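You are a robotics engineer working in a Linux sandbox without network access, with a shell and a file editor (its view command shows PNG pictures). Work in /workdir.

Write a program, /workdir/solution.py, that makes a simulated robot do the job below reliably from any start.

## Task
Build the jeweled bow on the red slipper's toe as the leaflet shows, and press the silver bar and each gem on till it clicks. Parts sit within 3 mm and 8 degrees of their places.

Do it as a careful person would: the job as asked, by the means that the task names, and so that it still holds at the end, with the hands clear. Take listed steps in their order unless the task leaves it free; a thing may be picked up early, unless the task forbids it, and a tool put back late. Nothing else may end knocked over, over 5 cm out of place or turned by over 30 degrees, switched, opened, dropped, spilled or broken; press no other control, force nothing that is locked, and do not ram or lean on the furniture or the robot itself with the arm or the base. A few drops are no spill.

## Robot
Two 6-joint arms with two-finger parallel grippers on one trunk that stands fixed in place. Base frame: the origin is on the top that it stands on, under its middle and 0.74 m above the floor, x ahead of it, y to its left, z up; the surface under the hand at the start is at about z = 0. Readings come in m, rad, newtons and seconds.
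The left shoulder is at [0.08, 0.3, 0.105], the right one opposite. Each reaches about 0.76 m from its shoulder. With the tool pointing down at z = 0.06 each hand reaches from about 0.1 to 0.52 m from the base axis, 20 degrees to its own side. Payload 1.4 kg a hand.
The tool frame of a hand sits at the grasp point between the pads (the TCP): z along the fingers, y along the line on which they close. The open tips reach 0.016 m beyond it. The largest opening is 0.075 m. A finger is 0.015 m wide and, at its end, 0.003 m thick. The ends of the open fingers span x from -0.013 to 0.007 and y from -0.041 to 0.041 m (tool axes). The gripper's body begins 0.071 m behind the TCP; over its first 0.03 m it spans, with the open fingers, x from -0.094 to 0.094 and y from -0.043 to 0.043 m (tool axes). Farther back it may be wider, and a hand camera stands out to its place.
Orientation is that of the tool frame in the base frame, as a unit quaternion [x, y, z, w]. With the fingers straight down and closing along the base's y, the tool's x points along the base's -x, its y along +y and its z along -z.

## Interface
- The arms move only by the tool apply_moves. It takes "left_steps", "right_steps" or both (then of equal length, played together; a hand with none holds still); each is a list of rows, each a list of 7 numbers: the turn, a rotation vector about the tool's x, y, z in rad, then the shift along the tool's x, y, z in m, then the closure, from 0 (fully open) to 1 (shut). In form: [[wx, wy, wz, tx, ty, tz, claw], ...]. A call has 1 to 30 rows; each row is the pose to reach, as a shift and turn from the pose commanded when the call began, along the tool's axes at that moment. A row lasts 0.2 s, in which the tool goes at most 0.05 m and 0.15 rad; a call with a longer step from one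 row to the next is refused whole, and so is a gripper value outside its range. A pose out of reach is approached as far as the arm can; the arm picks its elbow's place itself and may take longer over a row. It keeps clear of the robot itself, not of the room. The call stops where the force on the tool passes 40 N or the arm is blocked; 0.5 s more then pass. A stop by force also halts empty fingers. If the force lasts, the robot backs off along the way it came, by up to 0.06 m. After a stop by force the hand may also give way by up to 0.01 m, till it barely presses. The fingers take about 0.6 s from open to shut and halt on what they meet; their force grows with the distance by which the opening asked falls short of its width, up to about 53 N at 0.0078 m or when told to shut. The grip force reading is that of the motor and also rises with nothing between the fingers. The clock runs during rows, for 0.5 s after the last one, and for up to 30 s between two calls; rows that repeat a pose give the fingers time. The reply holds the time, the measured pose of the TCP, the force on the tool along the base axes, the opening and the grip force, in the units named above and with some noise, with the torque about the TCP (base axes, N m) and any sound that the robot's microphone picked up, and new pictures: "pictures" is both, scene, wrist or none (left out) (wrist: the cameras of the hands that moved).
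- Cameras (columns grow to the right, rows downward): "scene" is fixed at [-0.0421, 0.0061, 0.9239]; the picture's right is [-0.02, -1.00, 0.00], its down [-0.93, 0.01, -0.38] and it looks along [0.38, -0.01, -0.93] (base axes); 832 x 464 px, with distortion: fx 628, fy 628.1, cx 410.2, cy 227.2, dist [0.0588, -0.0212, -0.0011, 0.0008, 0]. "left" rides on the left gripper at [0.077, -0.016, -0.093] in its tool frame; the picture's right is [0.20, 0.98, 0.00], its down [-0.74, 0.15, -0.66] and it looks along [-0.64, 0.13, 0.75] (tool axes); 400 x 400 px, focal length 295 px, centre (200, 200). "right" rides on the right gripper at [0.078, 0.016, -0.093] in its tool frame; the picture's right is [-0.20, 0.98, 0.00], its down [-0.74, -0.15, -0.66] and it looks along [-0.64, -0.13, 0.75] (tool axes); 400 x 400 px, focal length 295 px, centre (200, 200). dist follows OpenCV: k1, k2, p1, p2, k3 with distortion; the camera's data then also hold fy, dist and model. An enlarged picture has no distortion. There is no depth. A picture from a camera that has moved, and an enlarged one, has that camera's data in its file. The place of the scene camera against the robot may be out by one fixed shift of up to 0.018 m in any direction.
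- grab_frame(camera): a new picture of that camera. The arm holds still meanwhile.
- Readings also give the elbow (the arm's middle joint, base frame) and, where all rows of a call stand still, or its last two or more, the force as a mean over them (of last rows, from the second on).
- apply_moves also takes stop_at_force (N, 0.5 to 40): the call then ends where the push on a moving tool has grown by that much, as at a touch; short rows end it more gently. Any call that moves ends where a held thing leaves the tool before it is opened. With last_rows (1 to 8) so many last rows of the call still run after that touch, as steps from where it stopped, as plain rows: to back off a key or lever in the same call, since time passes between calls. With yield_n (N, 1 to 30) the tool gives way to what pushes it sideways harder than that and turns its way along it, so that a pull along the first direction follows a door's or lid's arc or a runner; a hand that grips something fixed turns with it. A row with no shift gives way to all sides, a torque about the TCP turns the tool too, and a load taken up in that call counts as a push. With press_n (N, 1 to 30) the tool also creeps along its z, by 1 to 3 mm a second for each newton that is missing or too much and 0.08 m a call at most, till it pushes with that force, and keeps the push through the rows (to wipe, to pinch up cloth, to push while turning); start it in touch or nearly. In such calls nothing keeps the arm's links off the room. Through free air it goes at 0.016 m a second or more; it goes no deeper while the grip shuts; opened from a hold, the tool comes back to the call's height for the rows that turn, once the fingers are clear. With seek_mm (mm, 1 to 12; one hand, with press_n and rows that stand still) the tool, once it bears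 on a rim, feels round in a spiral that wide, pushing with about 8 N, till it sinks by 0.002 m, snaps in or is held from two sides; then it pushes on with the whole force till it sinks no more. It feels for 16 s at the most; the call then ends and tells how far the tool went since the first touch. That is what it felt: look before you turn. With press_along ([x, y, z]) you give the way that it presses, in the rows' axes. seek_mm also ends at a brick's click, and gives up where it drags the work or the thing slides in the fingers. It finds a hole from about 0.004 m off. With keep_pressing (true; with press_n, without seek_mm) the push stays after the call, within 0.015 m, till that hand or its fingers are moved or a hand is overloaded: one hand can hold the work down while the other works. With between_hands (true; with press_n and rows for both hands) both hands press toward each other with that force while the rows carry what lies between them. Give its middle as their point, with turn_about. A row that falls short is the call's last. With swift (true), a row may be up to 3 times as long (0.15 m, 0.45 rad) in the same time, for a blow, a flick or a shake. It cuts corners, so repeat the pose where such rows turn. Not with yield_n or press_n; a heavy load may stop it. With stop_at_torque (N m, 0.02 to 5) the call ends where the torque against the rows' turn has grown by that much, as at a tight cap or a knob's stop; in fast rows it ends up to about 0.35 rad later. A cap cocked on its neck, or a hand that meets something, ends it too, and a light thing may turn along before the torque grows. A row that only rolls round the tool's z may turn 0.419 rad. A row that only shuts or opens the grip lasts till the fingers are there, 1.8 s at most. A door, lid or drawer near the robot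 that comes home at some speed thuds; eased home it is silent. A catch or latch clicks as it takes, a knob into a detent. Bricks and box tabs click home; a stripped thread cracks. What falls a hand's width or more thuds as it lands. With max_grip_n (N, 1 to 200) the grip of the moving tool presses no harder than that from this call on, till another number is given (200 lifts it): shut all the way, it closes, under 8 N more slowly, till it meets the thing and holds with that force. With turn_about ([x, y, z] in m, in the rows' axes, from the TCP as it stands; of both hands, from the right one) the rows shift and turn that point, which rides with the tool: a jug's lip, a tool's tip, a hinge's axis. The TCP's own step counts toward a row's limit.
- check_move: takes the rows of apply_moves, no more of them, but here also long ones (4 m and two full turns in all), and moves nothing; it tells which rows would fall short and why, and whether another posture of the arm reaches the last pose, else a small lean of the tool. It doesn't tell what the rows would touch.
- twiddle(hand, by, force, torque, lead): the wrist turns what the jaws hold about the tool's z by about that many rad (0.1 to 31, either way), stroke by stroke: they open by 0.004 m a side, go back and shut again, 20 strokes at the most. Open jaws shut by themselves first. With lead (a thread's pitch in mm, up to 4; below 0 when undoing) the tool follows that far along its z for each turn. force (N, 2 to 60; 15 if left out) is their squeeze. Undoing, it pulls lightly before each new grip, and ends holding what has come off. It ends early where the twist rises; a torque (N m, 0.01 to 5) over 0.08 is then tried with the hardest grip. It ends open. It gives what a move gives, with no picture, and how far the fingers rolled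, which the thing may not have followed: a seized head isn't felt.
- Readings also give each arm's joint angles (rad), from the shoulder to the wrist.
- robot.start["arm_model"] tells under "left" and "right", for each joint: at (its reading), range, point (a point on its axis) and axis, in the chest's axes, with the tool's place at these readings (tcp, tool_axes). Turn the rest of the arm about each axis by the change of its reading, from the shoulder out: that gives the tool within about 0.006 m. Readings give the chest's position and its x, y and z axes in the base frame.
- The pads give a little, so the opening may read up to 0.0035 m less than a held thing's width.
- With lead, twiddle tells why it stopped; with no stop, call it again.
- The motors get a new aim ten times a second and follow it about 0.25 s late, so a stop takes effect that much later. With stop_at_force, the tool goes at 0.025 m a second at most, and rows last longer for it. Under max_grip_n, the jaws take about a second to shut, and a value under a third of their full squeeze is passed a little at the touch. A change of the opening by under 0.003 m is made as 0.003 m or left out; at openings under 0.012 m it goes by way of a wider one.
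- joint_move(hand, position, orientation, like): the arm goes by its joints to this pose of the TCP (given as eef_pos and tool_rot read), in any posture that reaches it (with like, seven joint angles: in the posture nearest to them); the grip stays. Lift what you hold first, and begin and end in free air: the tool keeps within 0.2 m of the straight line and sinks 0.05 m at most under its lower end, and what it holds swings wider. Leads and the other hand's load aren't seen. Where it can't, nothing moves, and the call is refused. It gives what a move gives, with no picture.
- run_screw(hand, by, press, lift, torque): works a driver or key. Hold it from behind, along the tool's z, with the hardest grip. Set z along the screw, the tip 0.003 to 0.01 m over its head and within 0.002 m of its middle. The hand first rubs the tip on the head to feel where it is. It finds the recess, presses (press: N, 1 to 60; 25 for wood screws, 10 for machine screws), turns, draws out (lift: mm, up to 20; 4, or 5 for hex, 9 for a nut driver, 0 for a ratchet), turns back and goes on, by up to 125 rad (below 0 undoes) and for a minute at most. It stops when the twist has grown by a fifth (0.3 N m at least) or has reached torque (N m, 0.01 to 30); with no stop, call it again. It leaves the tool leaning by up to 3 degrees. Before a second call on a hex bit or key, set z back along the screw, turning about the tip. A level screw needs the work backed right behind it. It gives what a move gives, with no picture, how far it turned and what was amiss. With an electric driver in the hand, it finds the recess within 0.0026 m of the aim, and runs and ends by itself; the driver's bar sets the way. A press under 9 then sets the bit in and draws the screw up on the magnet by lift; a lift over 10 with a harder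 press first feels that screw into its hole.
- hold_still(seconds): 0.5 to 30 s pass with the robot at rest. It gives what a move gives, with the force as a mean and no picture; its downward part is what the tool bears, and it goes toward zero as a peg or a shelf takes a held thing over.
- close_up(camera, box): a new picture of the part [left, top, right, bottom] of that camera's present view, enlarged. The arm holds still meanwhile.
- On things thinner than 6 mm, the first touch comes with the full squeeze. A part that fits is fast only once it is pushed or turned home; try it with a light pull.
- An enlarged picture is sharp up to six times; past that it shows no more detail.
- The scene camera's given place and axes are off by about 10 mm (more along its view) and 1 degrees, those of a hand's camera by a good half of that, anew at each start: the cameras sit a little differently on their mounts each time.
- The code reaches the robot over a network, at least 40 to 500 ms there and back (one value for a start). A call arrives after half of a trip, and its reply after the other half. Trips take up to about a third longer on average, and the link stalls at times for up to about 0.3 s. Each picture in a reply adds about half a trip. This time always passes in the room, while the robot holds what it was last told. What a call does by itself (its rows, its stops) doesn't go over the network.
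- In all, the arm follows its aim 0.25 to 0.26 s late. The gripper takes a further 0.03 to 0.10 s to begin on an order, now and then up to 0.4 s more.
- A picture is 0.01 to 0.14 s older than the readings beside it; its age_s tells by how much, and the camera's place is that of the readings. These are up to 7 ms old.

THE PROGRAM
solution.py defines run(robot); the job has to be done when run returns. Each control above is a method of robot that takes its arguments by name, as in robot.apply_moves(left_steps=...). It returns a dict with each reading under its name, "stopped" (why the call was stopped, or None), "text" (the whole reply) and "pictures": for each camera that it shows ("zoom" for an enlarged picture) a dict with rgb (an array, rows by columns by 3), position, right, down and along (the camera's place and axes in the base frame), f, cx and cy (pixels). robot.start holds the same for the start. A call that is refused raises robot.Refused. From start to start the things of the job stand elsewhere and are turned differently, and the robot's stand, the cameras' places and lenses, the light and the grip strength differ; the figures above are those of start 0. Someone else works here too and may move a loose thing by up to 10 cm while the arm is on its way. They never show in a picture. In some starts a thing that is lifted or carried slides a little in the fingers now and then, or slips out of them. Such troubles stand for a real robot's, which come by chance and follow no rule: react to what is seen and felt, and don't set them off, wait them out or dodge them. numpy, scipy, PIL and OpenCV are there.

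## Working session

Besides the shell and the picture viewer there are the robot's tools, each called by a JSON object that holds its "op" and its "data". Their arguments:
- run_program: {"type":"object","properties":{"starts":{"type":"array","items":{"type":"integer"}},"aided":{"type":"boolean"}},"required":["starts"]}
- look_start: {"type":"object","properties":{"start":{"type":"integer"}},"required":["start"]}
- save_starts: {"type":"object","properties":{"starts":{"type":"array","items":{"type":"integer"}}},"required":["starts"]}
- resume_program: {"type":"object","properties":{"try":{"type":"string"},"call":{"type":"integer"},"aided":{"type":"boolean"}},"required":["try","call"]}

Start 0 reads:
t: 0.0
left_eef_pos: [0.3973, 0.2951, 0.1163]
left_tool_rot: [-0.002, 1.0, -0.004, -0.008]
left_wrist_force: [-0.3, 0.6, 0.2]
left_wrist_torque: [0.0, -0.01, -0.02]
left_width: 0.0751
left_grip_force: 0.1
left_joint angles: [0.009, 0.443, 0.0, 1.319, 1.395, 1.564, 0.012]
left_elbow: [0.193, 0.2991, 0.344]
right_eef_pos: [0.3945, -0.2959, 0.1234]
right_tool_rot: [0.002, 1.0, 0.004, -0.019]
right_wrist_force: [-0.7, 0.3, 0.6]
right_wrist_torque: [0.0, -0.02, -0.02]
right_width: 0.0751
right_grip_force: 0.1
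right_joint angles: [0.007, 0.456, 0.0, 1.276, 1.447, 1.564, 0.01]
right_elbow: [0.196, -0.299, 0.342]
chest position: [-0.0001, 0.0, 0.1052]
chest axes: [[1.0, 0.0, 0.0], [0.0, 1.0, 0.0], [0.0, 0.0, 1.0]]
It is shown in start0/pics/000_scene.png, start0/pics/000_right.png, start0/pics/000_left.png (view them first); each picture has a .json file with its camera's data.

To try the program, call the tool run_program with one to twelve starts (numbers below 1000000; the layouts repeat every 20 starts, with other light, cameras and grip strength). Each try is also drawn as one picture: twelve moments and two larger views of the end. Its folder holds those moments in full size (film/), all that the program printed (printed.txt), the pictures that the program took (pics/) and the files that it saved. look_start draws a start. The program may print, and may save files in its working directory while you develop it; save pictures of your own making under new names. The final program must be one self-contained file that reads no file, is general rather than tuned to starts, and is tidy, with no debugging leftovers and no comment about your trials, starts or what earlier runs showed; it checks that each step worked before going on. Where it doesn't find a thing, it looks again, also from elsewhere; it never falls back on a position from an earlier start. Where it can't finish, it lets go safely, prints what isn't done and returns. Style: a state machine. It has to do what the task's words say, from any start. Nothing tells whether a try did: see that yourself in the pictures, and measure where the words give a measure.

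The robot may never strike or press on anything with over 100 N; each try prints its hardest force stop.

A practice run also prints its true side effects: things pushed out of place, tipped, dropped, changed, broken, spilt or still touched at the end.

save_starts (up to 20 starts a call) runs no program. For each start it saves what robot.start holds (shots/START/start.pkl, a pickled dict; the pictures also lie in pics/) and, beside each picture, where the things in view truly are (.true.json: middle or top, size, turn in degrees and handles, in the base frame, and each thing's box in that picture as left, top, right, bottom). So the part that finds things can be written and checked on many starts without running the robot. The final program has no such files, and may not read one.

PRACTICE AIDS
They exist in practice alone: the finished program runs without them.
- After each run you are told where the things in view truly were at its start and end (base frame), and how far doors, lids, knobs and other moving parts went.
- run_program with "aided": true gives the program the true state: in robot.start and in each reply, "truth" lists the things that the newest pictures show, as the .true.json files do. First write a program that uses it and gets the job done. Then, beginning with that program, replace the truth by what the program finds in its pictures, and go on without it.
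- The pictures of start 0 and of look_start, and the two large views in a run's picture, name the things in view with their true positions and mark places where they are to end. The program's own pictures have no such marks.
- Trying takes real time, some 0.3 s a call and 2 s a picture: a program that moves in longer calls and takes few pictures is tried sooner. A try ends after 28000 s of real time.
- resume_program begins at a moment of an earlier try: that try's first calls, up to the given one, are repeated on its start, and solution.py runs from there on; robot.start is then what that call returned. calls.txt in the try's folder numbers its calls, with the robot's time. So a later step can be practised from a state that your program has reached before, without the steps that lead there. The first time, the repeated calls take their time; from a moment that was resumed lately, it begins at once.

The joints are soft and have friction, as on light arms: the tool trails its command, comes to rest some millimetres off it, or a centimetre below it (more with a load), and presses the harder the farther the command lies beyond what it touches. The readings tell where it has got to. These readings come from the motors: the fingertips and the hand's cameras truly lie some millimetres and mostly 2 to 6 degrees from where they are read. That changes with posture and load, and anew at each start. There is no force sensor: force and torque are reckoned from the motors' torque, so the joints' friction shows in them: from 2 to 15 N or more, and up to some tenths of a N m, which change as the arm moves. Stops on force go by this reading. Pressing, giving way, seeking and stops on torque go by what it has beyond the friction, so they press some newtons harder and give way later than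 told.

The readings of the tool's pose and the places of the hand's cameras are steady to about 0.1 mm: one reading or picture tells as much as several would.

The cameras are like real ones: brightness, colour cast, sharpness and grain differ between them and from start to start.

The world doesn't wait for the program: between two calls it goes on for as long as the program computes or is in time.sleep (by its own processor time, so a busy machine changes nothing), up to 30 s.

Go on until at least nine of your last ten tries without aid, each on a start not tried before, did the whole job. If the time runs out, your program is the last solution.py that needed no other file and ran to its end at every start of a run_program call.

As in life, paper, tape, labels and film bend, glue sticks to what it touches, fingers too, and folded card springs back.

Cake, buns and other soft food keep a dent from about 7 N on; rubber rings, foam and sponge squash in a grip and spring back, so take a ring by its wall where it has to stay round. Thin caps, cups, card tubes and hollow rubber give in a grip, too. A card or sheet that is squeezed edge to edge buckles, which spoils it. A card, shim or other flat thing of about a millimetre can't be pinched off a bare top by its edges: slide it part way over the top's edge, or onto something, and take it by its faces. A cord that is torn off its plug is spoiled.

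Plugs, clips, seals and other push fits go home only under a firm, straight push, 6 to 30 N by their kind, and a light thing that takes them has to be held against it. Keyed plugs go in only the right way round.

```bash
cd /workdir; ls -laR . | head -50; cat start0/pics/*.json; nproc; free -g
```

```text
.:
total 16
drwxr-xr-x  4 agent agent 4096 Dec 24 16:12 .
drwxr-xr-x 22 root  root  4096 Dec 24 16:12 ..
drwxr-xr-x  2 agent agent 4096 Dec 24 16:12 pics
drwxr-xr-x  3 agent agent 4096 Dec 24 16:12 start0

./pics:
total 8
drwxr-xr-x 2 agent agent 4096 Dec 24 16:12 .
drwxr-xr-x 4 agent agent 4096 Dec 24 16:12 ..

./start0:
total 12
drwxr-xr-x 3 agent agent 4096 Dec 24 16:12 .
drwxr-xr-x 4 agent agent 4096 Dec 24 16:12 ..
drwxr-xr-x 2 agent agent 4096 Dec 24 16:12 pics

./start0/pics:
total 1072
drwxr-xr-x 2 agent agent   4096 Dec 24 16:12 .
drwxr-xr-x 3 agent agent   4096 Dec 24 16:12 ..
-rw-r--r-- 1 agent agent    199 Jan  1  1970 000_left.json
-rw-r--r-- 1 agent agent 234064 Jan  1  1970 000_left.png
-rw-r--r-- 1 agent agent    197 Jan  1  1970 000_right.json
-rw-r--r-- 1 agent agent 209212 Jan  1  1970 000_right.png
-rw-r--r-- 1 agent agent    279 Jan  1  1970 000_scene.json
-rw-r--r-- 1 agent agent 624876 Jan  1  1970 000_scene.png
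{"position": [0.3212, 0.2791, 0.2114], "right": [-0.2066, 0.9784, -0.0051], "down": [0.7477, 0.1612, 0.6442], "along": [0.6311, 0.1293, -0.7649], "f": 294.6, "cx": 200.0, "cy": 200.0, "age_s": 0.035}{"position": [0.321, -0.2809, 0.2196], "right": [0.206, 0.9785, -0.003], "down": [0.7628, -0.1586, 0.6269], "along": [0.613, -0.1315, -0.7791], "f": 294.6, "cx": 200.0, "cy": 200.0, "age_s": 0.047}{"position": [-0.0421, 0.0061, 0.9239], "right": [-0.0156, -0.9999, 0.0], "down": [-0.9251, 0.0144, -0.3794], "along": [0.3794, -0.0059, -0.9252], "f": 628.0, "cx": 410.2, "cy": 227.2, "fy": 628.1, "dist": [0.0588, -0.0212, -0.0011, 0.0008, 0], "model": "radial", "age_s": 0.031}2
               total        used        free      shared  buff/cache   available
Mem:               3           0           3           0           0           3
Swap:              0           0           0
```

View /workdir/start0/pics/000_scene.png

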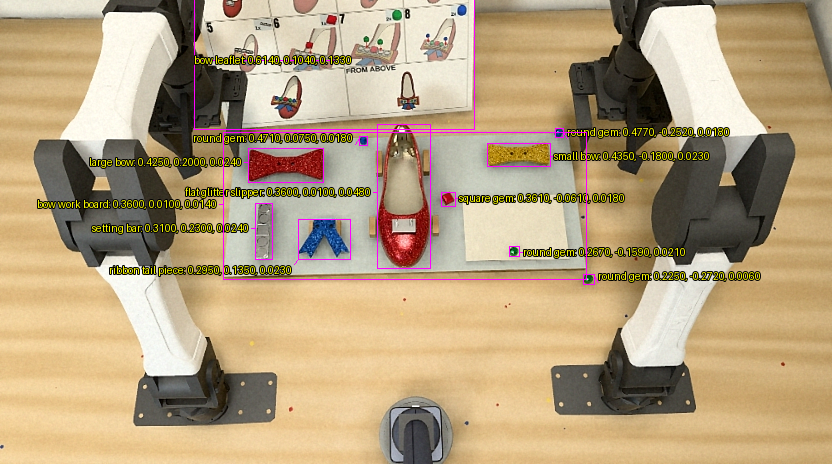

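View /workdir/start0/pics/000_right.png

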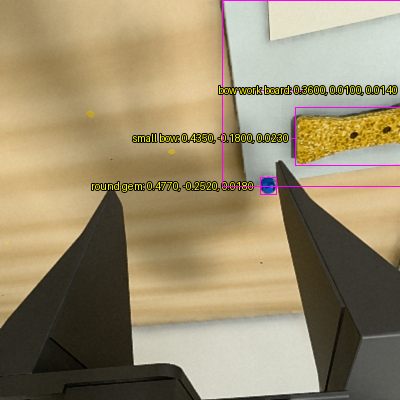

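View /workdir/start0/pics/000_left.png

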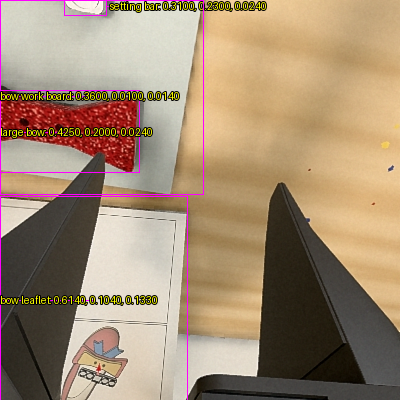

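{"op": "save_starts", "data": {"starts": [0,1,2,3,4,5,6,7,8,9,10,11,12,13,14,15,16,17,18,19]}}

```text
shots/0: start.pkl, pics/000_scene.true.json, pics/000_right.true.json, pics/000_left.true.json
shots/1: start.pkl, pics/000_scene.true.json, pics/000_right.true.json, pics/000_left.true.json
shots/2: start.pkl, pics/000_scene.true.json, pics/000_right.true.json, pics/000_left.true.json
shots/3: start.pkl, pics/000_scene.true.json, pics/000_right.true.json, pics/000_left.true.json
shots/4: start.pkl, pics/000_scene.true.json, pics/000_right.true.json, pics/000_left.true.json
shots/5: start.pkl, pics/000_scene.true.json, pics/000_right.true.json, pics/000_left.true.json
shots/6: start.pkl, pics/000_scene.true.json, pics/000_right.true.json, pics/000_left.true.json
shots/7: start.pkl, pics/000_scene.true.json, pics/000_right.true.json, pics/000_left.true.json
shots/8: start.pkl, pics/000_scene.true.json, pics/000_right.true.json, pics/000_left.true.json
shots/9: start.pkl, pics/000_scene.true.json, pics/000_right.true.json, pics/000_left.true.json
shots/10: start.pkl, pics/000_scene.true.json, pics/000_right.true.json, pics/000_left.true.json
shots/11: start.pkl, pics/000_scene.true.json, pics/000_right.true.json, pics/000_left.true.json
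shots/12: start.pkl, pics/000_scene.true.json, pics/000_right.true.json, pics/000_left.true.json
shots/13: start.pkl, pics/000_scene.true.json, pics/000_right.true.json, pics/000_left.true.json
shots/14: start.pkl, pics/000_scene.true.json, pics/000_right.true.json, pics/000_left.true.json
shots/15: start.pkl, pics/000_scene.true.json, pics/000_right.true.json, pics/000_left.true.json
shots/16: start.pkl, pics/000_scene.true.json, pics/000_right.true.json, pics/000_left.true.json
shots/17: start.pkl, pics/000_scene.true.json, pics/000_right.true.json, pics/000_left.true.json
shots/18: start.pkl, pics/000_scene.true.json, pics/000_right.true.json, pics/000_left.true.json
shots/19: start.pkl, pics/000_scene.true.json, pics/000_right.true.json, pics/000_left.true.json
```

```bash
cd /workdir; ls shots/0 shots/0/pics; cat shots/0/pics/000_scene.true.json; echo; python3 -c "
import pickle
s=pickle.load(open('shots/0/start.pkl','rb'))
for k,v in s.items():
    if k=='pictures':
        for c,p in v.items(): print(c,{a:(b if a!='rgb' else b.shape) for a,b in p.items()})
    else: print(k,':',v)
"; python3 -c "import cv2, scipy, numpy; print(cv2.__version__, scipy.__version__, numpy.__version__)"; python3 --version; pip list 2>/dev/null
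```

```text
shots/0:
pics
start.pkl

shots/0/pics:
000_left.json
000_left.png
000_left.true.json
000_right.json
000_right.png
000_right.true.json
000_scene.json
000_scene.png
000_scene.true.json
{"time_s": 0.0, "things": [{"name": "ribbon tail piece", "centre": [0.295, 0.135, 0.023], "size": [0.08, 0.064, 0.005], "yaw": -90.0, "tilt": 0, "foot_top_z": [0.02, 0.025], "box": [298, 219, 350, 259]}, {"name": "large bow", "centre": [0.425, 0.2, 0.024], "size": [0.12, 0.058, 0.007], "yaw": -90.0, "tilt": 0, "foot_top_z": [0.02, 0.027], "box": [248, 148, 323, 182]}, {"name": "small bow", "centre": [0.435, -0.18, 0.023], "size": [0.1, 0.04, 0.006], "yaw": -90.0, "tilt": 0, "foot_top_z": [0.02, 0.026], "box": [487, 143, 550, 166]}, {"name": "setting bar", "centre": [0.31, 0.23, 0.024], "size": [0.092, 0.02, 0.008], "yaw": 0.0, "tilt": 0, "foot_top_z": [0.02, 0.028], "box": [255, 203, 272, 259]}, {"name": "square gem", "centre": [0.361, -0.061, 0.018], "size": [0.016, 0.016, 0.012], "yaw": 27.0, "tilt": 0, "foot_top_z": [0.012, 0.025], "box": [441, 192, 455, 206]}, {"name": "round gem", "centre": [0.225, -0.272, 0.006], "size": [0.014, 0.014, 0.012], "yaw": -150.0, "tilt": 0, "foot_top_z": [0.0, 0.013], "box": [583, 274, 594, 284]}, {"name": "round gem", "centre": [0.267, -0.159, 0.021], "size": [0.014, 0.014, 0.012], "yaw": 159.0, "tilt": 0, "foot_top_z": [0.015, 0.028], "box": [509, 246, 519, 256]}, {"name": "round gem", "centre": [0.477, -0.252, 0.018], "size": [0.013, 0.013, 0.012], "yaw": -75.0, "tilt": 0, "foot_top_z": [0.012, 0.025], "box": [555, 128, 563, 137]}, {"name": "round gem", "centre": [0.471, 0.075, 0.018], "size": [0.013, 0.013, 0.012], "yaw": 159.0, "tilt": 0, "foot_top_z": [0.012, 0.025], "box": [359, 136, 367, 145]}, {"name": "bow leaflet", "centre": [0.614,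 0.104, 0.133], "size": [0.42, 0.193, 0.265], "yaw": -86.0, "tilt": 0, "foot_top_z": [0.0, 0.265], "box": [194, -14, 474, 129]}, {"name": "flat glitter slipper", "centre": [0.36, 0.01, 0.048], "size": [0.082, 0.227, 0.072], "yaw": -90.0, "tilt": 0, "foot_top_z": [0.012, 0.084], "box": [377, 124, 430, 268]}, {"name": "bow work board", "centre": [0.36, 0.01, 0.014], "size": [0.56, 0.24, 0.028], "yaw": -90.0, "tilt": 0, "foot_top_z": [0.0, 0.028], "box": [223, 132, 586, 279]}]}
stopped : None
text : t: 0.0
left_eef_pos: [0.3973, 0.2951, 0.1163]
left_tool_rot: [-0.002, 1.0, -0.004, -0.008]
left_wrist_force: [-0.3, 0.6, 0.2]
left_wrist_torque: [0.0, -0.01, -0.02]
left_width: 0.0751
left_grip_force: 0.1
left_joint angles: [0.009, 0.443, 0.0, 1.319, 1.395, 1.564, 0.012]
left_elbow: [0.193, 0.2991, 0.344]
right_eef_pos: [0.3945, -0.2959, 0.1234]
right_tool_rot: [0.002, 1.0, 0.004, -0.019]
right_wrist_force: [-0.7, 0.3, 0.6]
right_wrist_torque: [0.0, -0.02, -0.02]
right_width: 0.0751
right_grip_force: 0.1
right_joint angles: [0.007, 0.456, 0.0, 1.276, 1.447, 1.564, 0.01]
right_elbow: [0.196, -0.299, 0.342]
chest position: [-0.0001, 0.0, 0.1052]
chest axes: [[1.0, 0.0, 0.0], [0.0, 1.0, 0.0], [0.0, 0.0, 1.0]]
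t : 0.0
left_eef_pos : [0.3973, 0.2951, 0.1163]
left_tool_rot : [-0.002, 1.0, -0.004, -0.008]
left_wrist_force : [-0.3, 0.6, 0.2]
left_wrist_torque : [0.0, -0.01, -0.02]
left_width : 0.0751
left_grip_force : 0.1
left_joint angles : [0.009, 0.443, 0.0, 1.319, 1.395, 1.564, 0.012]
left_elbow : [0.193, 0.2991, 0.344]
right_eef_pos : [0.3945, -0.2959, 0.1234]
right_tool_rot : [0.002, 1.0, 0.004, -0.019]
right_wrist_force : [-0.7, 0.3, 0.6]
right_wrist_torque : [0.0, -0.02, -0.02]
right_width : 0.0751
right_grip_force : 0.1
right_joint angles : [0.007, 0.456, 0.0, 1.276, 1.447, 1.564, 0.01]
right_elbow : [0.196, -0.299, 0.342]
chest position : [-0.0001, 0.0, 0.1052]
chest axes : [[1.0, 0.0, 0.0], [0.0, 1.0, 0.0], [0.0, 0.0, 1.0]]
scene {'position': array([-0.0421,  0.0061,  0.9239]), 'right': array([-0.0156, -0.9999,  0.    ]), 'down': array([-0.9251,  0.0144, -0.3794]), 'along': array([ 0.3794, -0.0059, -0.9252]), 'f': 628.0, 'cx': 410.2, 'cy': 227.2, 'fy': 628.1, 'dist': array([ 0.0588, -0.0212, -0.0011,  0.0008,  0.    ]), 'model': 'radial', 'age_s': 0.031, 'rgb': (464, 832, 3)}
right {'position': array([ 0.321 , -0.2809,  0.2196]), 'right': array([ 0.206 ,  0.9785, -0.003 ]), 'down': array([ 0.7628, -0.1586,  0.6269]), 'along': array([ 0.613 , -0.1315, -0.7791]), 'f': 294.6, 'cx': 200.0, 'cy': 200.0, 'age_s': 0.047, 'rgb': (400, 400, 3)}
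left {'position': array([0.3212, 0.2791, 0.2114]), 'right': array([-0.2066,  0.9784, -0.0051]), 'down': array([0.7477, 0.1612, 0.6442]), 'along': array([ 0.6311,  0.1293, -0.7649]), 'f': 294.6, 'cx': 200.0, 'cy': 200.0, 'age_s': 0.035, 'rgb': (400, 400, 3)}
arm_model : {'left': {'at': [0.00925, 0.44262, 0.0, 1.31947, 1.39469, 1.56399, 0.01257], 'range': [[-2.58309, 3.01942], [-1.53589, 2.05949], [0.0, 0.0], [0.03491, 3.05433], [-1.53589, 1.53589], [0.03491, 3.10669], [-2.05949, 2.05949]], 'point': [[0.06, 0.3, -0.0409], [0.08, 0.2998, 0.0], [0.08, 0.2998, 0.0], [0.1931, 0.2987, 0.2386], [0.445, 0.2964, 0.2509], [0.4834, 0.2961, 0.1763], [0.4433, 0.2962, 0.1416]], 'axis': [[0.0, 0.0, -1.0], [0.0093, 1.0, 0.0], [0.0, 0.0, 0.0], [0.0093, 1.0, 0.0], [0.0093, 1.0, 0.0], [0.9998, -0.0093, -0.0152], [0.0153, 0.0067, 0.9999]], 'slides': [False, False, False, False, False, False, False], 'tcp': [0.3973, 0.2952, 0.0113], 'tool_axes': [[-0.9999, -0.0033, 0.0153], [-0.0034, 1.0, -0.0066], [-0.0153, -0.0067, -0.9999]]}, 'right': {'at': [0.00716, 0.45623, 0.0, 1.27653, 1.44775, 1.56364, 0.0103], 'range': [[-2.58309, 3.01942], [-1.53589, 2.05949], [0.0, 0.0], [0.03491, 3.05433], [-1.53589, 1.53589], [0.03491, 3.10669], [-2.05949, 2.05949]], 'point': [[0.06, -0.3, -0.0409], [0.08, -0.2998, 0.0], [0.08, -0.2998, 0.0], [0.1963, -0.299, 0.237], [0.4478, -0.2972, 0.2568], [0.4844, -0.2969, 0.1813], [0.4435, -0.297, 0.1476]], 'axis': [[0.0, 0.0, 1.0], [-0.0072, 1.0, 0.0], [0.0, 0.0, 0.0], [-0.0072, 1.0, 0.0], [-0.0072, 1.0, 0.0], [-0.9992, -0.0072, 0.0387], [-0.0388, 0.0069, -0.9992]], 'slides': [False, False, False, False, False, False, False], 'tcp': [0.3945, -0.2959, 0.0184], 'tool_axes': [[-0.9992, 0.0032, 0.0388], [0.0034, 1.0, 0.0068], [-0.0388, 0.0069, -0.9992]]}}
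4.12.0 1.16.1 2.3.5
Python 3.13.15
```

```bash
cd /workdir; python3 -c "
from PIL import Image
for b in range(2):
    W=Image.new('RGB',(832*2,464*5))
    for i in range(10):
        W.paste(Image.open(f'shots/{b*10+i}/pics/000_scene.png'),((i%2)*832,(i//2)*464))
    W.save(f'sheet{b}.png')
"
```

```text
(no output)
```

View /workdir/sheet0.png

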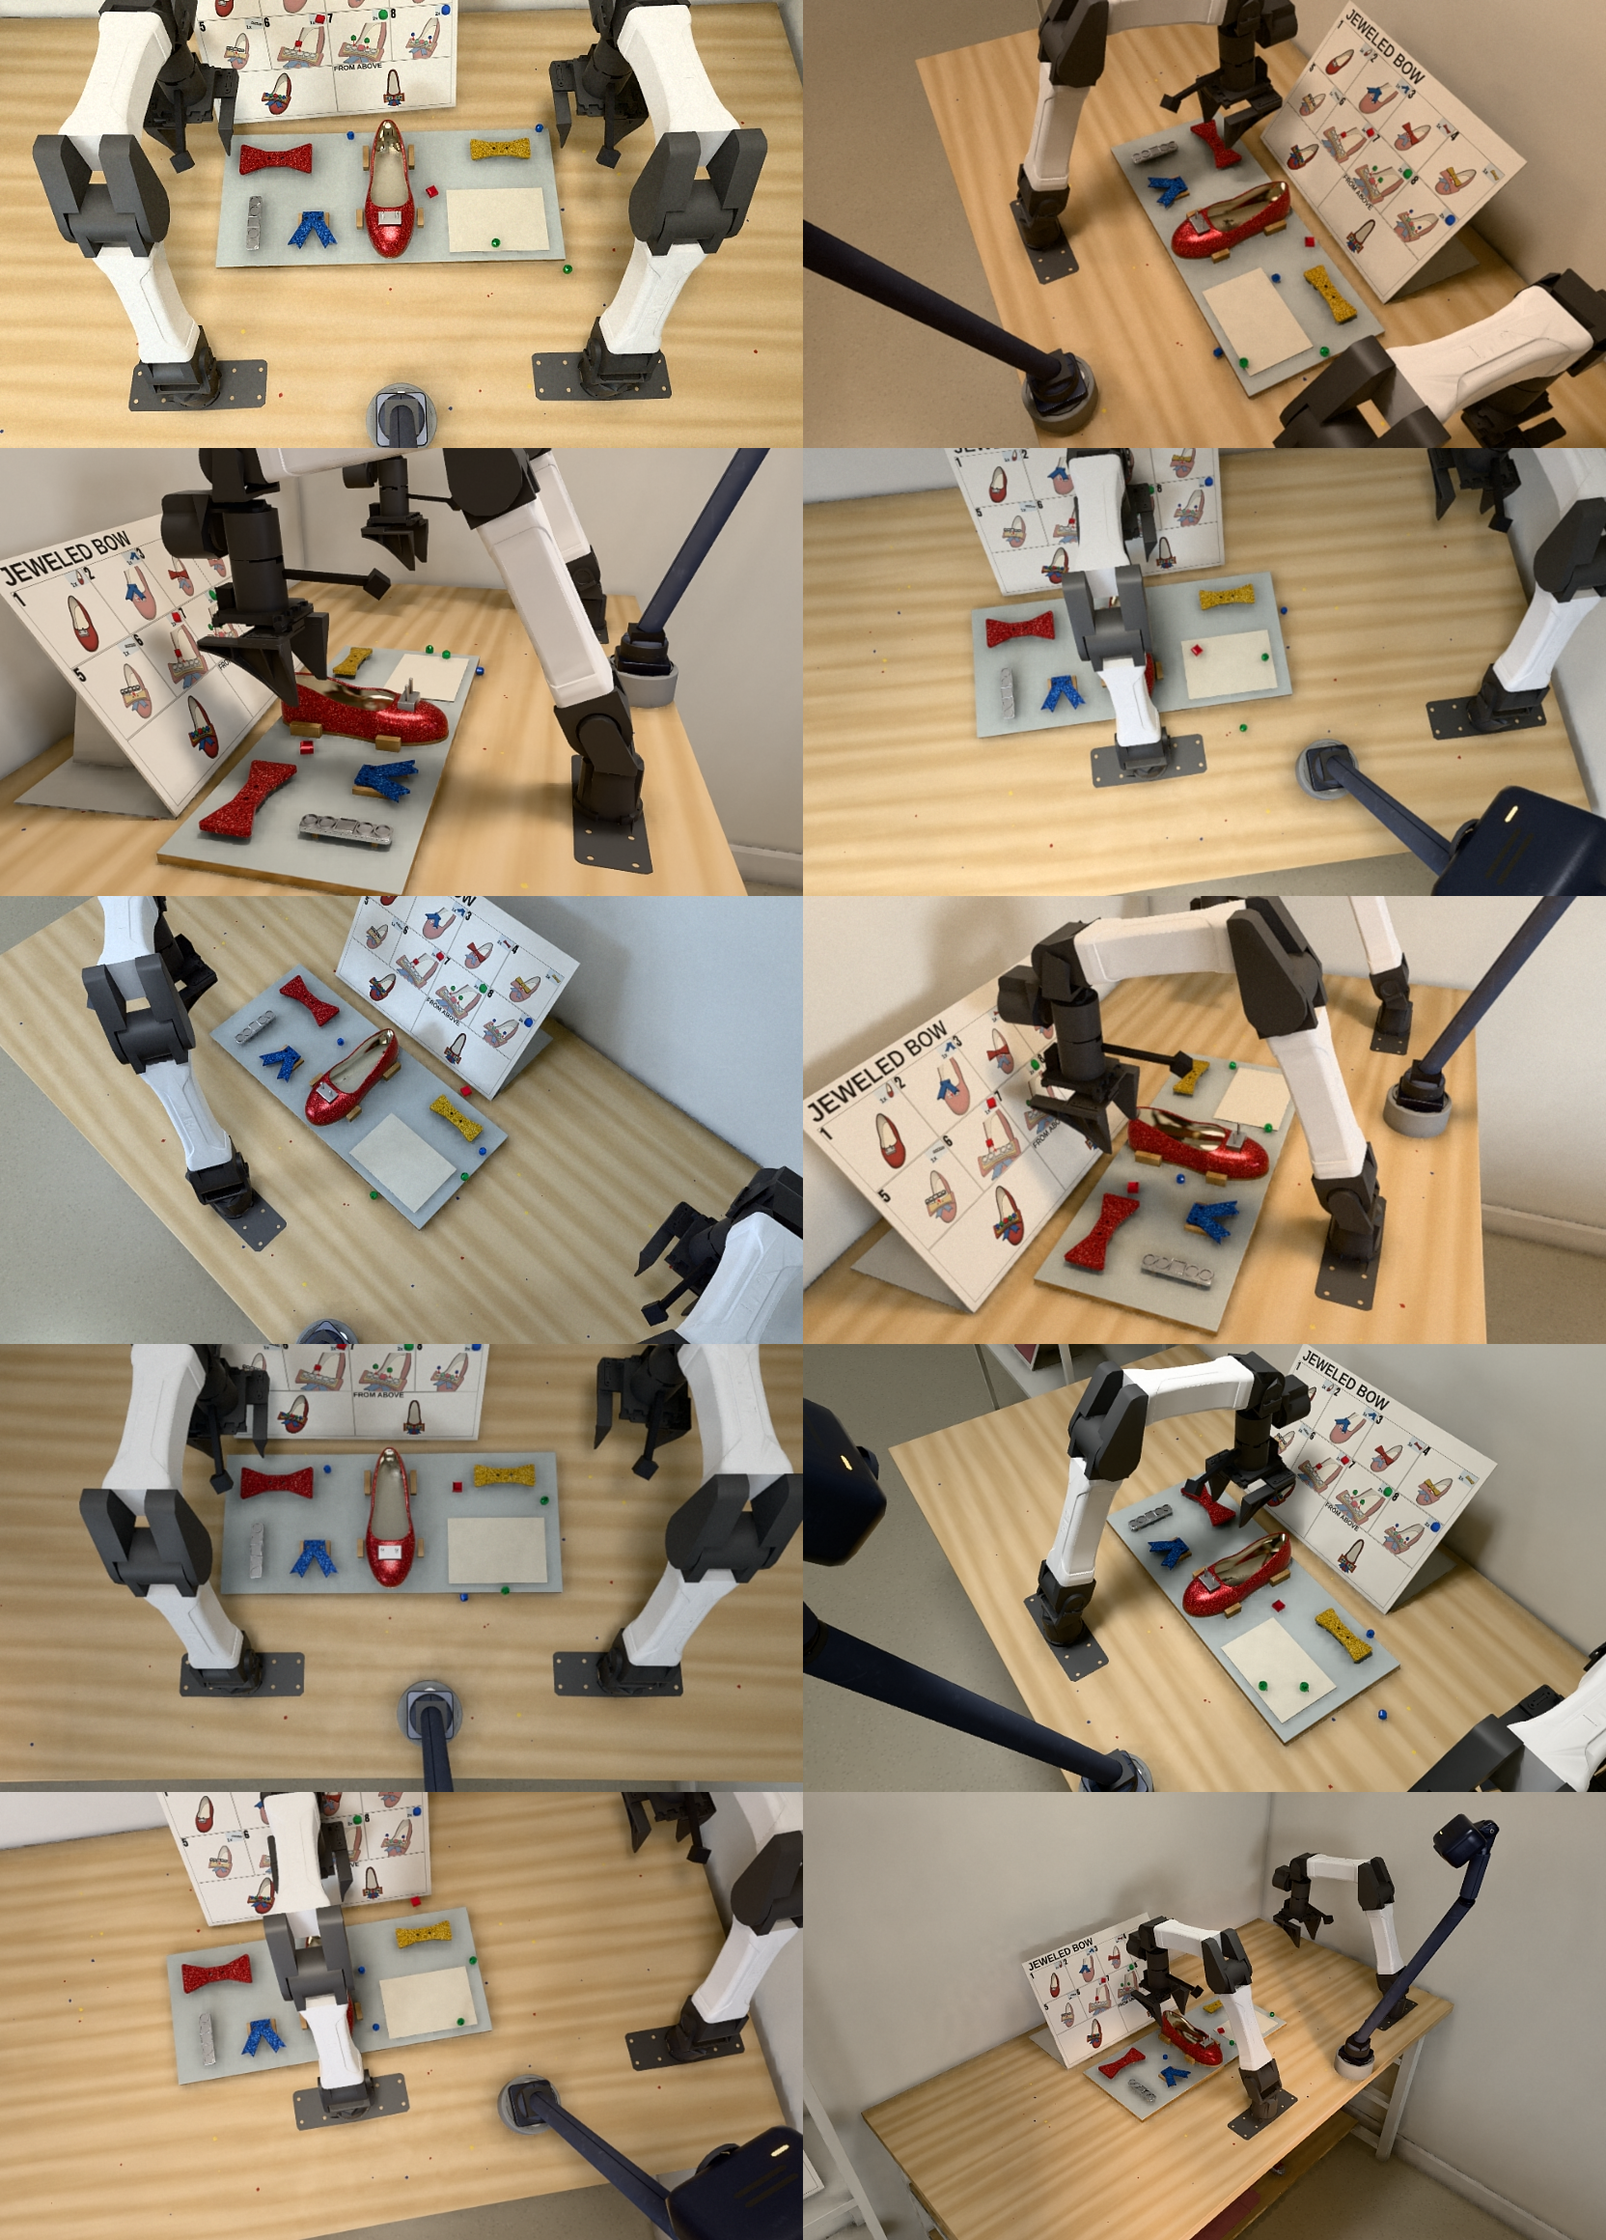

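View /workdir/sheet1.png

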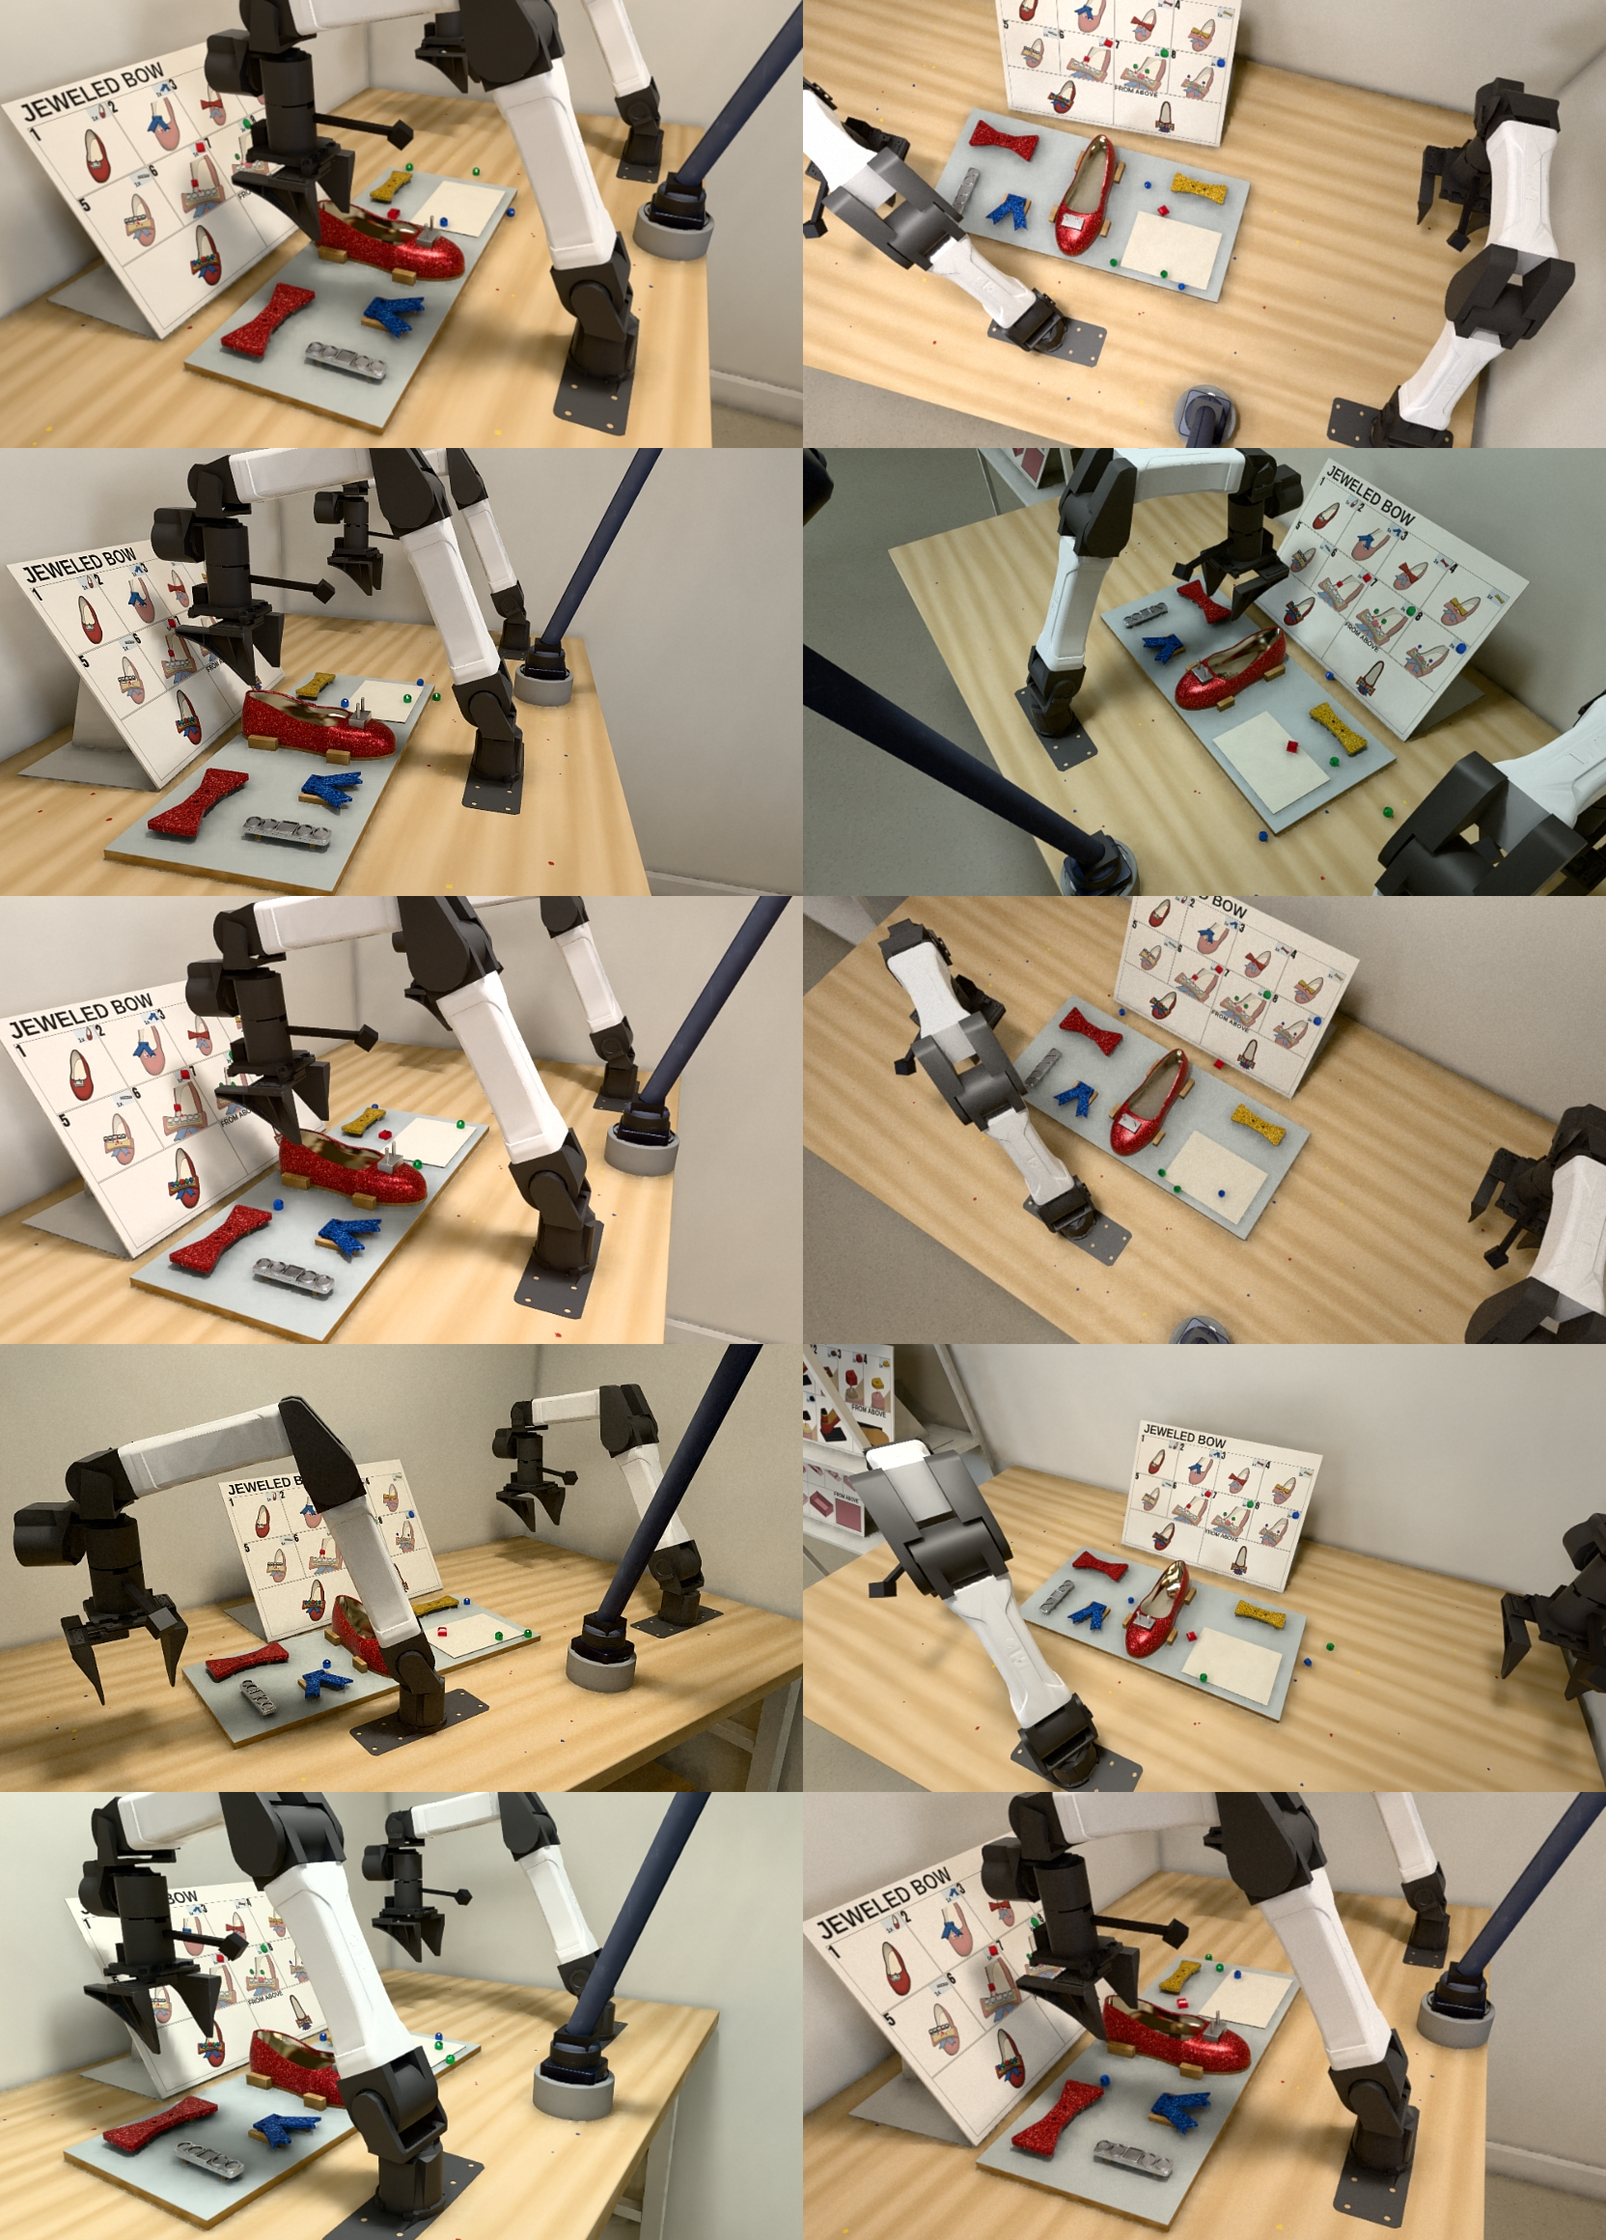

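```bash
cd /workdir; cat > tab.py <<'E'
import json,pickle,numpy as np
for s in range(20):
    T={}
    L=[]
    for c in ['scene','left','right']:
        for t in json.load(open(f'shots/{s}/pics/000_{c}.true.json'))['things']:
            k=(t['name'],tuple(t['centre']))
            if k not in T: T[k]=t
    st=pickle.load(open(f'shots/{s}/start.pkl','rb'))
    b=[t for t in T.values() if t['name']=='bow work board'][0]
    a=np.radians(b['yaw']+90); R=np.array([[np.cos(a),-np.sin(a)],[np.sin(a),np.cos(a)]])
    p=st['pictures']['scene']
    print(s,'board',b['centre'],b['yaw'],'cam',p['position'],p['f'],'L',st['left_eef_pos'],'R',st['right_eef_pos'], 'sh',st['arm_model']['left']['point'][0],st['arm_model']['right']['point'][0])
    o=''
    for t in T.values():
        q=R.T@(np.array(t['centre'][:2])-b['centre'][:2])
        o+=' %s(%.0f,%.0f,%.0f;%.0f%s)'%(t['name'][:6]+('' if t['name']!='round gem' else str(int(t['size'][0]*1000))),q[0]*1000,q[1]*1000,t['centre'][2]*1000,(t['yaw']-b['yaw']+180)%360-180,'' if not t['tilt'] else ' T%d'%t['tilt'])
    print('   ',o)
E
python3 tab.py
```

```text
0 board [0.36, 0.01, 0.014] -90.0 cam [-0.0421  0.0061  0.9239] 628.0 L [0.3973, 0.2951, 0.1163] R [0.3945, -0.2959, 0.1234] sh [0.06, 0.3, -0.0409] [0.06, -0.3, -0.0409]
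     ribbon(-65,125,23;0) large (65,190,24;0) small (75,-190,23;0) settin(-50,220,24;90) square(1,-71,18;117) round 14(-135,-282,6;-60) round 14(-93,-169,21;-111) round 13(117,-262,18;15) round 13(111,65,18;-111) bow le(254,94,133;4) flat g(0,0,48;0) bow wo(0,0,14;0)
1 board [0.36, 0.16, 0.014] -90.0 cam [ 0.0228 -0.3876  0.8537] 628.0 L [0.3977, 0.2948, 0.1192] R [0.3972, -0.2959, 0.119] sh [0.06, 0.3, -0.0409] [0.06, -0.3, -0.0409]
     ribbon(-65,125,23;0) large (65,190,24;0) small (75,-190,23;0) settin(-50,220,24;90) square(104,-88,18;62) round 14(14,-270,18;126) round 14(-104,-234,21;-110) round 13(-128,-197,6;11 T90) round 13(16,-126,18;-180 T90) flat g(0,0,48;0) bow wo(0,0,14;0) bow le(251,-30,133;-2)
2 board [0.36, 0.21, 0.014] -90.0 cam [0.1279 0.8842 0.416 ] 628.0 L [0.3971, 0.2955, 0.1129] R [0.3967, -0.2957, 0.1187] sh [0.06, 0.3, -0.0409] [0.06, -0.3, -0.0409]
     ribbon(-65,125,23;0) large (65,190,24;0) small (75,-190,23;0) settin(-50,220,24;90) square(49,76,18;21) round 14(-67,-252,21;15) round 14(-34,-276,18;-80) round 13(-127,-229,6;2 T90) flat g(0,0,48;0) bow wo(0,0,14;0) bow le(247,15,133;4)
3 board [0.26, 0.31, 0.014] -90.0 cam [-0.0846  0.2244  1.0782] 628.0 L [0.3939, 0.2949, 0.1131] R [0.3966, -0.2957, 0.1195] sh [0.06, 0.3, -0.0409] [0.06, -0.3, -0.0409]
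     ribbon(-65,125,23;0) large (65,190,24;0) small (75,-190,23;0) settin(-50,220,24;90) square(-18,-121,21;-148) round 14(-48,-241,21;-115) round 14(-167,-183,6;148) round 13(40,-293,6;-65) round 13(109,71,18;-5) bow le(241,14,133;1) flat g(0,0,48;0) bow wo(0,0,14;0)
4 board [0.36, 0.31, 0.014] -90.0 cam [ 0.0391 -0.0943  1.0178] 611.5 L [0.1901, 0.6284, 0.1128] R [0.3967, -0.2956, 0.1193] sh [0.06, 0.3, -0.0409] [0.06, -0.3, -0.0409]
     ribbon(-65,125,23;0) large (65,190,24;0) small (75,-190,23;0) settin(-50,220,24;90) square(136,-164,6;-111 T180) round 14(-129,-180,6;135) round 14(3,-274,18;-42) round 13(61,-266,18;-108) round 13(44,80,18;5) flat g(0,0,48;0) bow wo(0,0,14;0)
5 board [0.31, 0.21, 0.014] -90.0 cam [0.0608 0.873  0.6341] 628.0 L [0.3918, 0.2953, 0.1138] R [0.3965, -0.2958, 0.119] sh [0.06, 0.3, -0.0409] [0.06, -0.3, -0.0409]
     ribbon(-65,125,23;0) large (65,190,24;0) small (75,-190,23;0) settin(-50,220,24;90) square(63,100,18;108) round 14(17,-253,18;61) round 14(-90,-91,20;-35 T23) round 13(4,62,18;30) flat g(0,0,48;0) bow wo(0,0,14;0) bow le(249,126,133;-3)
6 board [0.31, 0.06, 0.014] -90.0 cam [0.0629 0.0443 0.9732] 610.5 L [0.3964, 0.2951, 0.1133] R [0.3982, -0.2956, 0.1192] sh [0.06, 0.3, -0.0409] [0.06, -0.3, -0.0409]
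     ribbon(-65,125,23;0) large (65,190,24;0) small (75,-190,23;0) settin(-50,220,24;90) square(58,-112,18;-92) round 14(-118,-186,18;-26) round 14(33,-256,18;47) round 13(-128,-120,6;-172 T90) round 13(91,107,18;150) bow le(245,59,133;-1) flat g(0,0,48;0) bow wo(0,0,14;0)
7 board [0.36, 0.21, 0.014] -90.0 cam [-0.0565 -0.2973  0.8657] 628.0 L [0.3959, 0.2949, 0.1127] R [0.3962, -0.2953, 0.1188] sh [0.06, 0.3, -0.0409] [0.06, -0.3, -0.0409]
     ribbon(-65,125,23;0) large (65,190,24;0) small (75,-190,23;0) settin(-50,220,24;90) square(26,-83,18;4) round 14(-92,-191,21;-113) round 14(-40,-228,21;24) round 13(35,-325,6;45 T90) round 13(116,-213,18;-78) flat g(0,0,48;0) bow wo(0,0,14;0) bow le(260,20,133;2)
8 board [0.26, 0.31, 0.014] -90.0 cam [-0.0319  0.2339  1.0747] 628.0 L [0.3971, 0.2946, 0.1125] R [0.3961, -0.2955, 0.1192] sh [0.06, 0.3, -0.0409] [0.06, -0.3, -0.0409]
     ribbon(-65,125,23;0) large (65,190,24;0) small (75,-190,23;0) settin(-50,220,24;90) square(147,-189,6;102 T180) round 14(12,-270,18;-133) round 14(-97,-225,21;-113) round 13(-80,-75,18;-47) round 13(29,-67,18;-135) bow le(257,-13,133;-1) flat g(0,0,48;0) bow wo(0,0,14;0)
9 board [0.36, 0.26, 0.014] -90.0 cam [-0.5723  1.1888  1.1126] 628.0 L [0.3975, 0.2948, 0.1129] R [0.3963, -0.2955, 0.1195] sh [0.06, 0.3, -0.0409] [0.06, -0.3, -0.0409]
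     ribbon(-65,125,23;0) large (65,190,24;0) small (75,-190,23;0) settin(-50,220,24;90) square(-19,-103,21;64) round 14(-68,-272,18;155) round 14(-75,-87,18;-151) round 13(9,87,18;-160) flat g(0,0,48;0) bow wo(0,0,14;0) bow le(259,87,133;0)
10 board [0.36, 0.21, 0.014] -90.0 cam [0.0611 0.8459 0.4805] 628.0 L [0.3961, 0.2955, 0.1125] R [0.3978, -0.2953, 0.1187] sh [0.06, 0.3, -0.0409] [0.06, -0.3, -0.0409]
     ribbon(-65,125,23;0) large (65,190,24;0) small (75,-190,23;0) settin(-50,220,24;90) square(36,-108,18;-180) round 14(79,-279,18;94) round 14(-31,-331,6;-91) round 13(-127,-203,6;-10) round 13(-47,-107,21;-27) flat g(0,0,48;0) bow wo(0,0,14;0) bow le(261,41,133;-2)
11 board [0.31, 0.31, 0.014] -90.0 cam [-0.0422  0.032   1.0752] 628.0 L [0.1888, 0.6273, 0.1049] R [0.3978, -0.2954, 0.1249] sh [0.06, 0.3, -0.0409] [0.06, -0.3, -0.0409]
     ribbon(-65,125,23;0) large (65,190,24;0) small (75,-190,23;0) settin(-50,220,24;90) square(16,-139,19;50 T7) round 14(-99,-176,21;-177) round 14(-103,-83,18;-79) round 13(-111,-212,20;-168 T18) round 13(57,-96,18;79) flat g(0,0,48;0) bow wo(0,0,14;0)
12 board [0.31, 0.31, 0.014] -90.0 cam [0.036  0.9968 0.3834] 591.7 L [0.3958, 0.295, 0.1123] R [0.3969, -0.2953, 0.1193] sh [0.06, 0.3, -0.0409] [0.06, -0.3, -0.0409]
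     ribbon(-65,125,23;0) large (65,190,24;0) small (75,-190,23;0) settin(-50,220,24;90) square(52,-99,18;-3) round 14(-91,-176,21;145) round 14(-131,-235,6;22) round 13(-95,-266,18;95 T90) round 13(2,-127,21;-138) flat g(0,0,48;0) bow wo(0,0,14;0) bow le(249,-46,133;3)
13 board [0.36, 0.21, 0.014] -90.0 cam [-0.0928 -0.3701  0.8005] 628.0 L [0.395, 0.2951, 0.1133] R [0.3974, -0.2957, 0.1191] sh [0.06, 0.3, -0.0409] [0.06, -0.3, -0.0409]
     ribbon(-65,125,23;0) large (65,190,24;0) small (75,-190,23;0) settin(-50,220,24;90) square(-9,-179,21;131) round 14(29,-235,18;82) round 14(42,-339,6;96) round 13(-135,-271,6;147) round 13(151,-87,7;-143 T143) flat g(0,0,48;0) bow wo(0,0,14;0) bow le(255,-52,133;-1)
14 board [0.36, 0.26, 0.014] -90.0 cam [-0.0019  0.9122  0.4107] 628.0 L [0.3986, 0.295, 0.1122] R [0.3975, -0.2958, 0.1194] sh [0.06, 0.3, -0.0409] [0.06, -0.3, -0.0409]
     ribbon(-65,125,23;0) large (65,190,24;0) small (75,-190,23;0) settin(-50,220,24;90) square(21,-159,18;79) round 14(-68,-81,18;61) round 14(-80,-243,21;177) round 13(90,-261,18;89) round 13(53,98,18;102) flat g(0,0,48;0) bow wo(0,0,14;0) bow le(241,34,133;-1)
15 board [0.31, 0.31, 0.014] -90.0 cam [ 0.006  -0.0282  1.0723] 628.0 L [0.1895, 0.629, 0.1092] R [0.3973, -0.2958, 0.1189] sh [0.06, 0.3, -0.0409] [0.06, -0.3, -0.0409]
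     ribbon(-65,125,23;0) large (65,190,24;0) small (75,-190,23;0) settin(-50,220,24;90) square(148,-59,6;-93 T180) round 14(-109,-132,20;-19 T23) round 14(-99,-91,20;8 T23) round 13(-73,-203,21;-19) round 13(141,171,6;165 T180) flat g(0,0,48;0) bow wo(0,0,14;0)
16 board [0.26, 0.26, 0.014] -90.0 cam [-0.5352  0.7292  0.4714] 628.0 L [0.1887, 0.6288, 0.1098] R [0.3988, -0.2947, 0.1194] sh [0.06, 0.3, -0.0409] [0.06, -0.3, -0.0409]
     ribbon(-65,125,23;0) large (65,190,24;0) small (75,-190,23;0) settin(-50,220,24;90) square(-26,-132,21;-127) round 14(-112,-255,18;145) round 14(-95,-202,21;-105) round 13(62,-263,18;65) round 13(-11,89,18;-59) flat g(0,0,48;0) bow wo(0,0,14;0)
17 board [0.36, 0.31, 0.014] -90.0 cam [-0.0621  0.0414  0.6271] 386.9 L [0.189, 0.6296, 0.1096] R [0.3974, -0.2955, 0.1192] sh [0.06, 0.3, -0.0409] [0.06, -0.3, -0.0409]
     ribbon(-65,125,23;0) large (65,190,24;0) small (75,-190,23;0) settin(-50,220,24;90) square(-29,-82,18;136) round 14(66,-335,6;133) round 14(-103,-138,21;-24) round 13(13,-302,6;-135 T92) round 13(5,74,18;-38) flat g(0,0,48;0) bow wo(0,0,14;0)
18 board [0.31, 0.16, 0.014] -90.0 cam [-0.1993  0.7472  0.3491] 628.0 L [0.3972, 0.2946, 0.1129] R [0.3972, -0.2958, 0.1191] sh [0.06, 0.3, -0.0409] [0.06, -0.3, -0.0409]
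     ribbon(-65,125,23;0) large (65,190,24;0) small (75,-190,23;0) settin(-50,220,24;90) round 14(-117,-180,18;147) round 14(-75,-218,21;-143) round 13(-49,-263,18;167) round 13(117,-159,18;118) flat g(0,0,48;0) bow wo(0,0,14;0) bow le(261,-80,133;2)
19 board [0.36, 0.21, 0.014] -90.0 cam [0.0523 0.8377 0.5012] 628.0 L [0.3973, 0.2957, 0.1128] R [0.398, -0.2954, 0.1194] sh [0.06, 0.3, -0.0409] [0.06, -0.3, -0.0409]
     ribbon(-65,125,23;0) large (65,190,24;0) small (75,-190,23;0) settin(-50,220,24;90) square(38,-113,18;-54) round 14(68,-301,6;41) round 14(26,-249,18;-121) round 13(-14,-230,21;20) round 13(53,105,18;26) flat g(0,0,48;0) bow wo(0,0,14;0) bow le(246,50,133;3)
```

```bash
cd /workdir; cat > solution.py <<'E'
import numpy as np
from PIL import Image
def run(robot):
    print(robot.start['text'])
    tr=robot.start['truth']
    print(type(tr)); print(tr)
    things = tr if isinstance(tr,list) else tr.get('things',tr)
    import json
    def z(name,box):
        r=robot.close_up(camera='scene',box=[int(b) for b in box])
        p=r['pictures']['zoom']
        print(name,box,p['rgb'].shape,{k:v for k,v in p.items() if k!='rgb'})
        Image.fromarray(p['rgb']).save(name+'.png')
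        return r
    for i,(x,y) in enumerate([(470,10),(560,60),(640,110),(460,90),(540,140),(620,190)]):
        r=z('leaf%d'%i,[x,y,x+130,y+120])
    print(r['text'])
E
```

```text
(no output)
```

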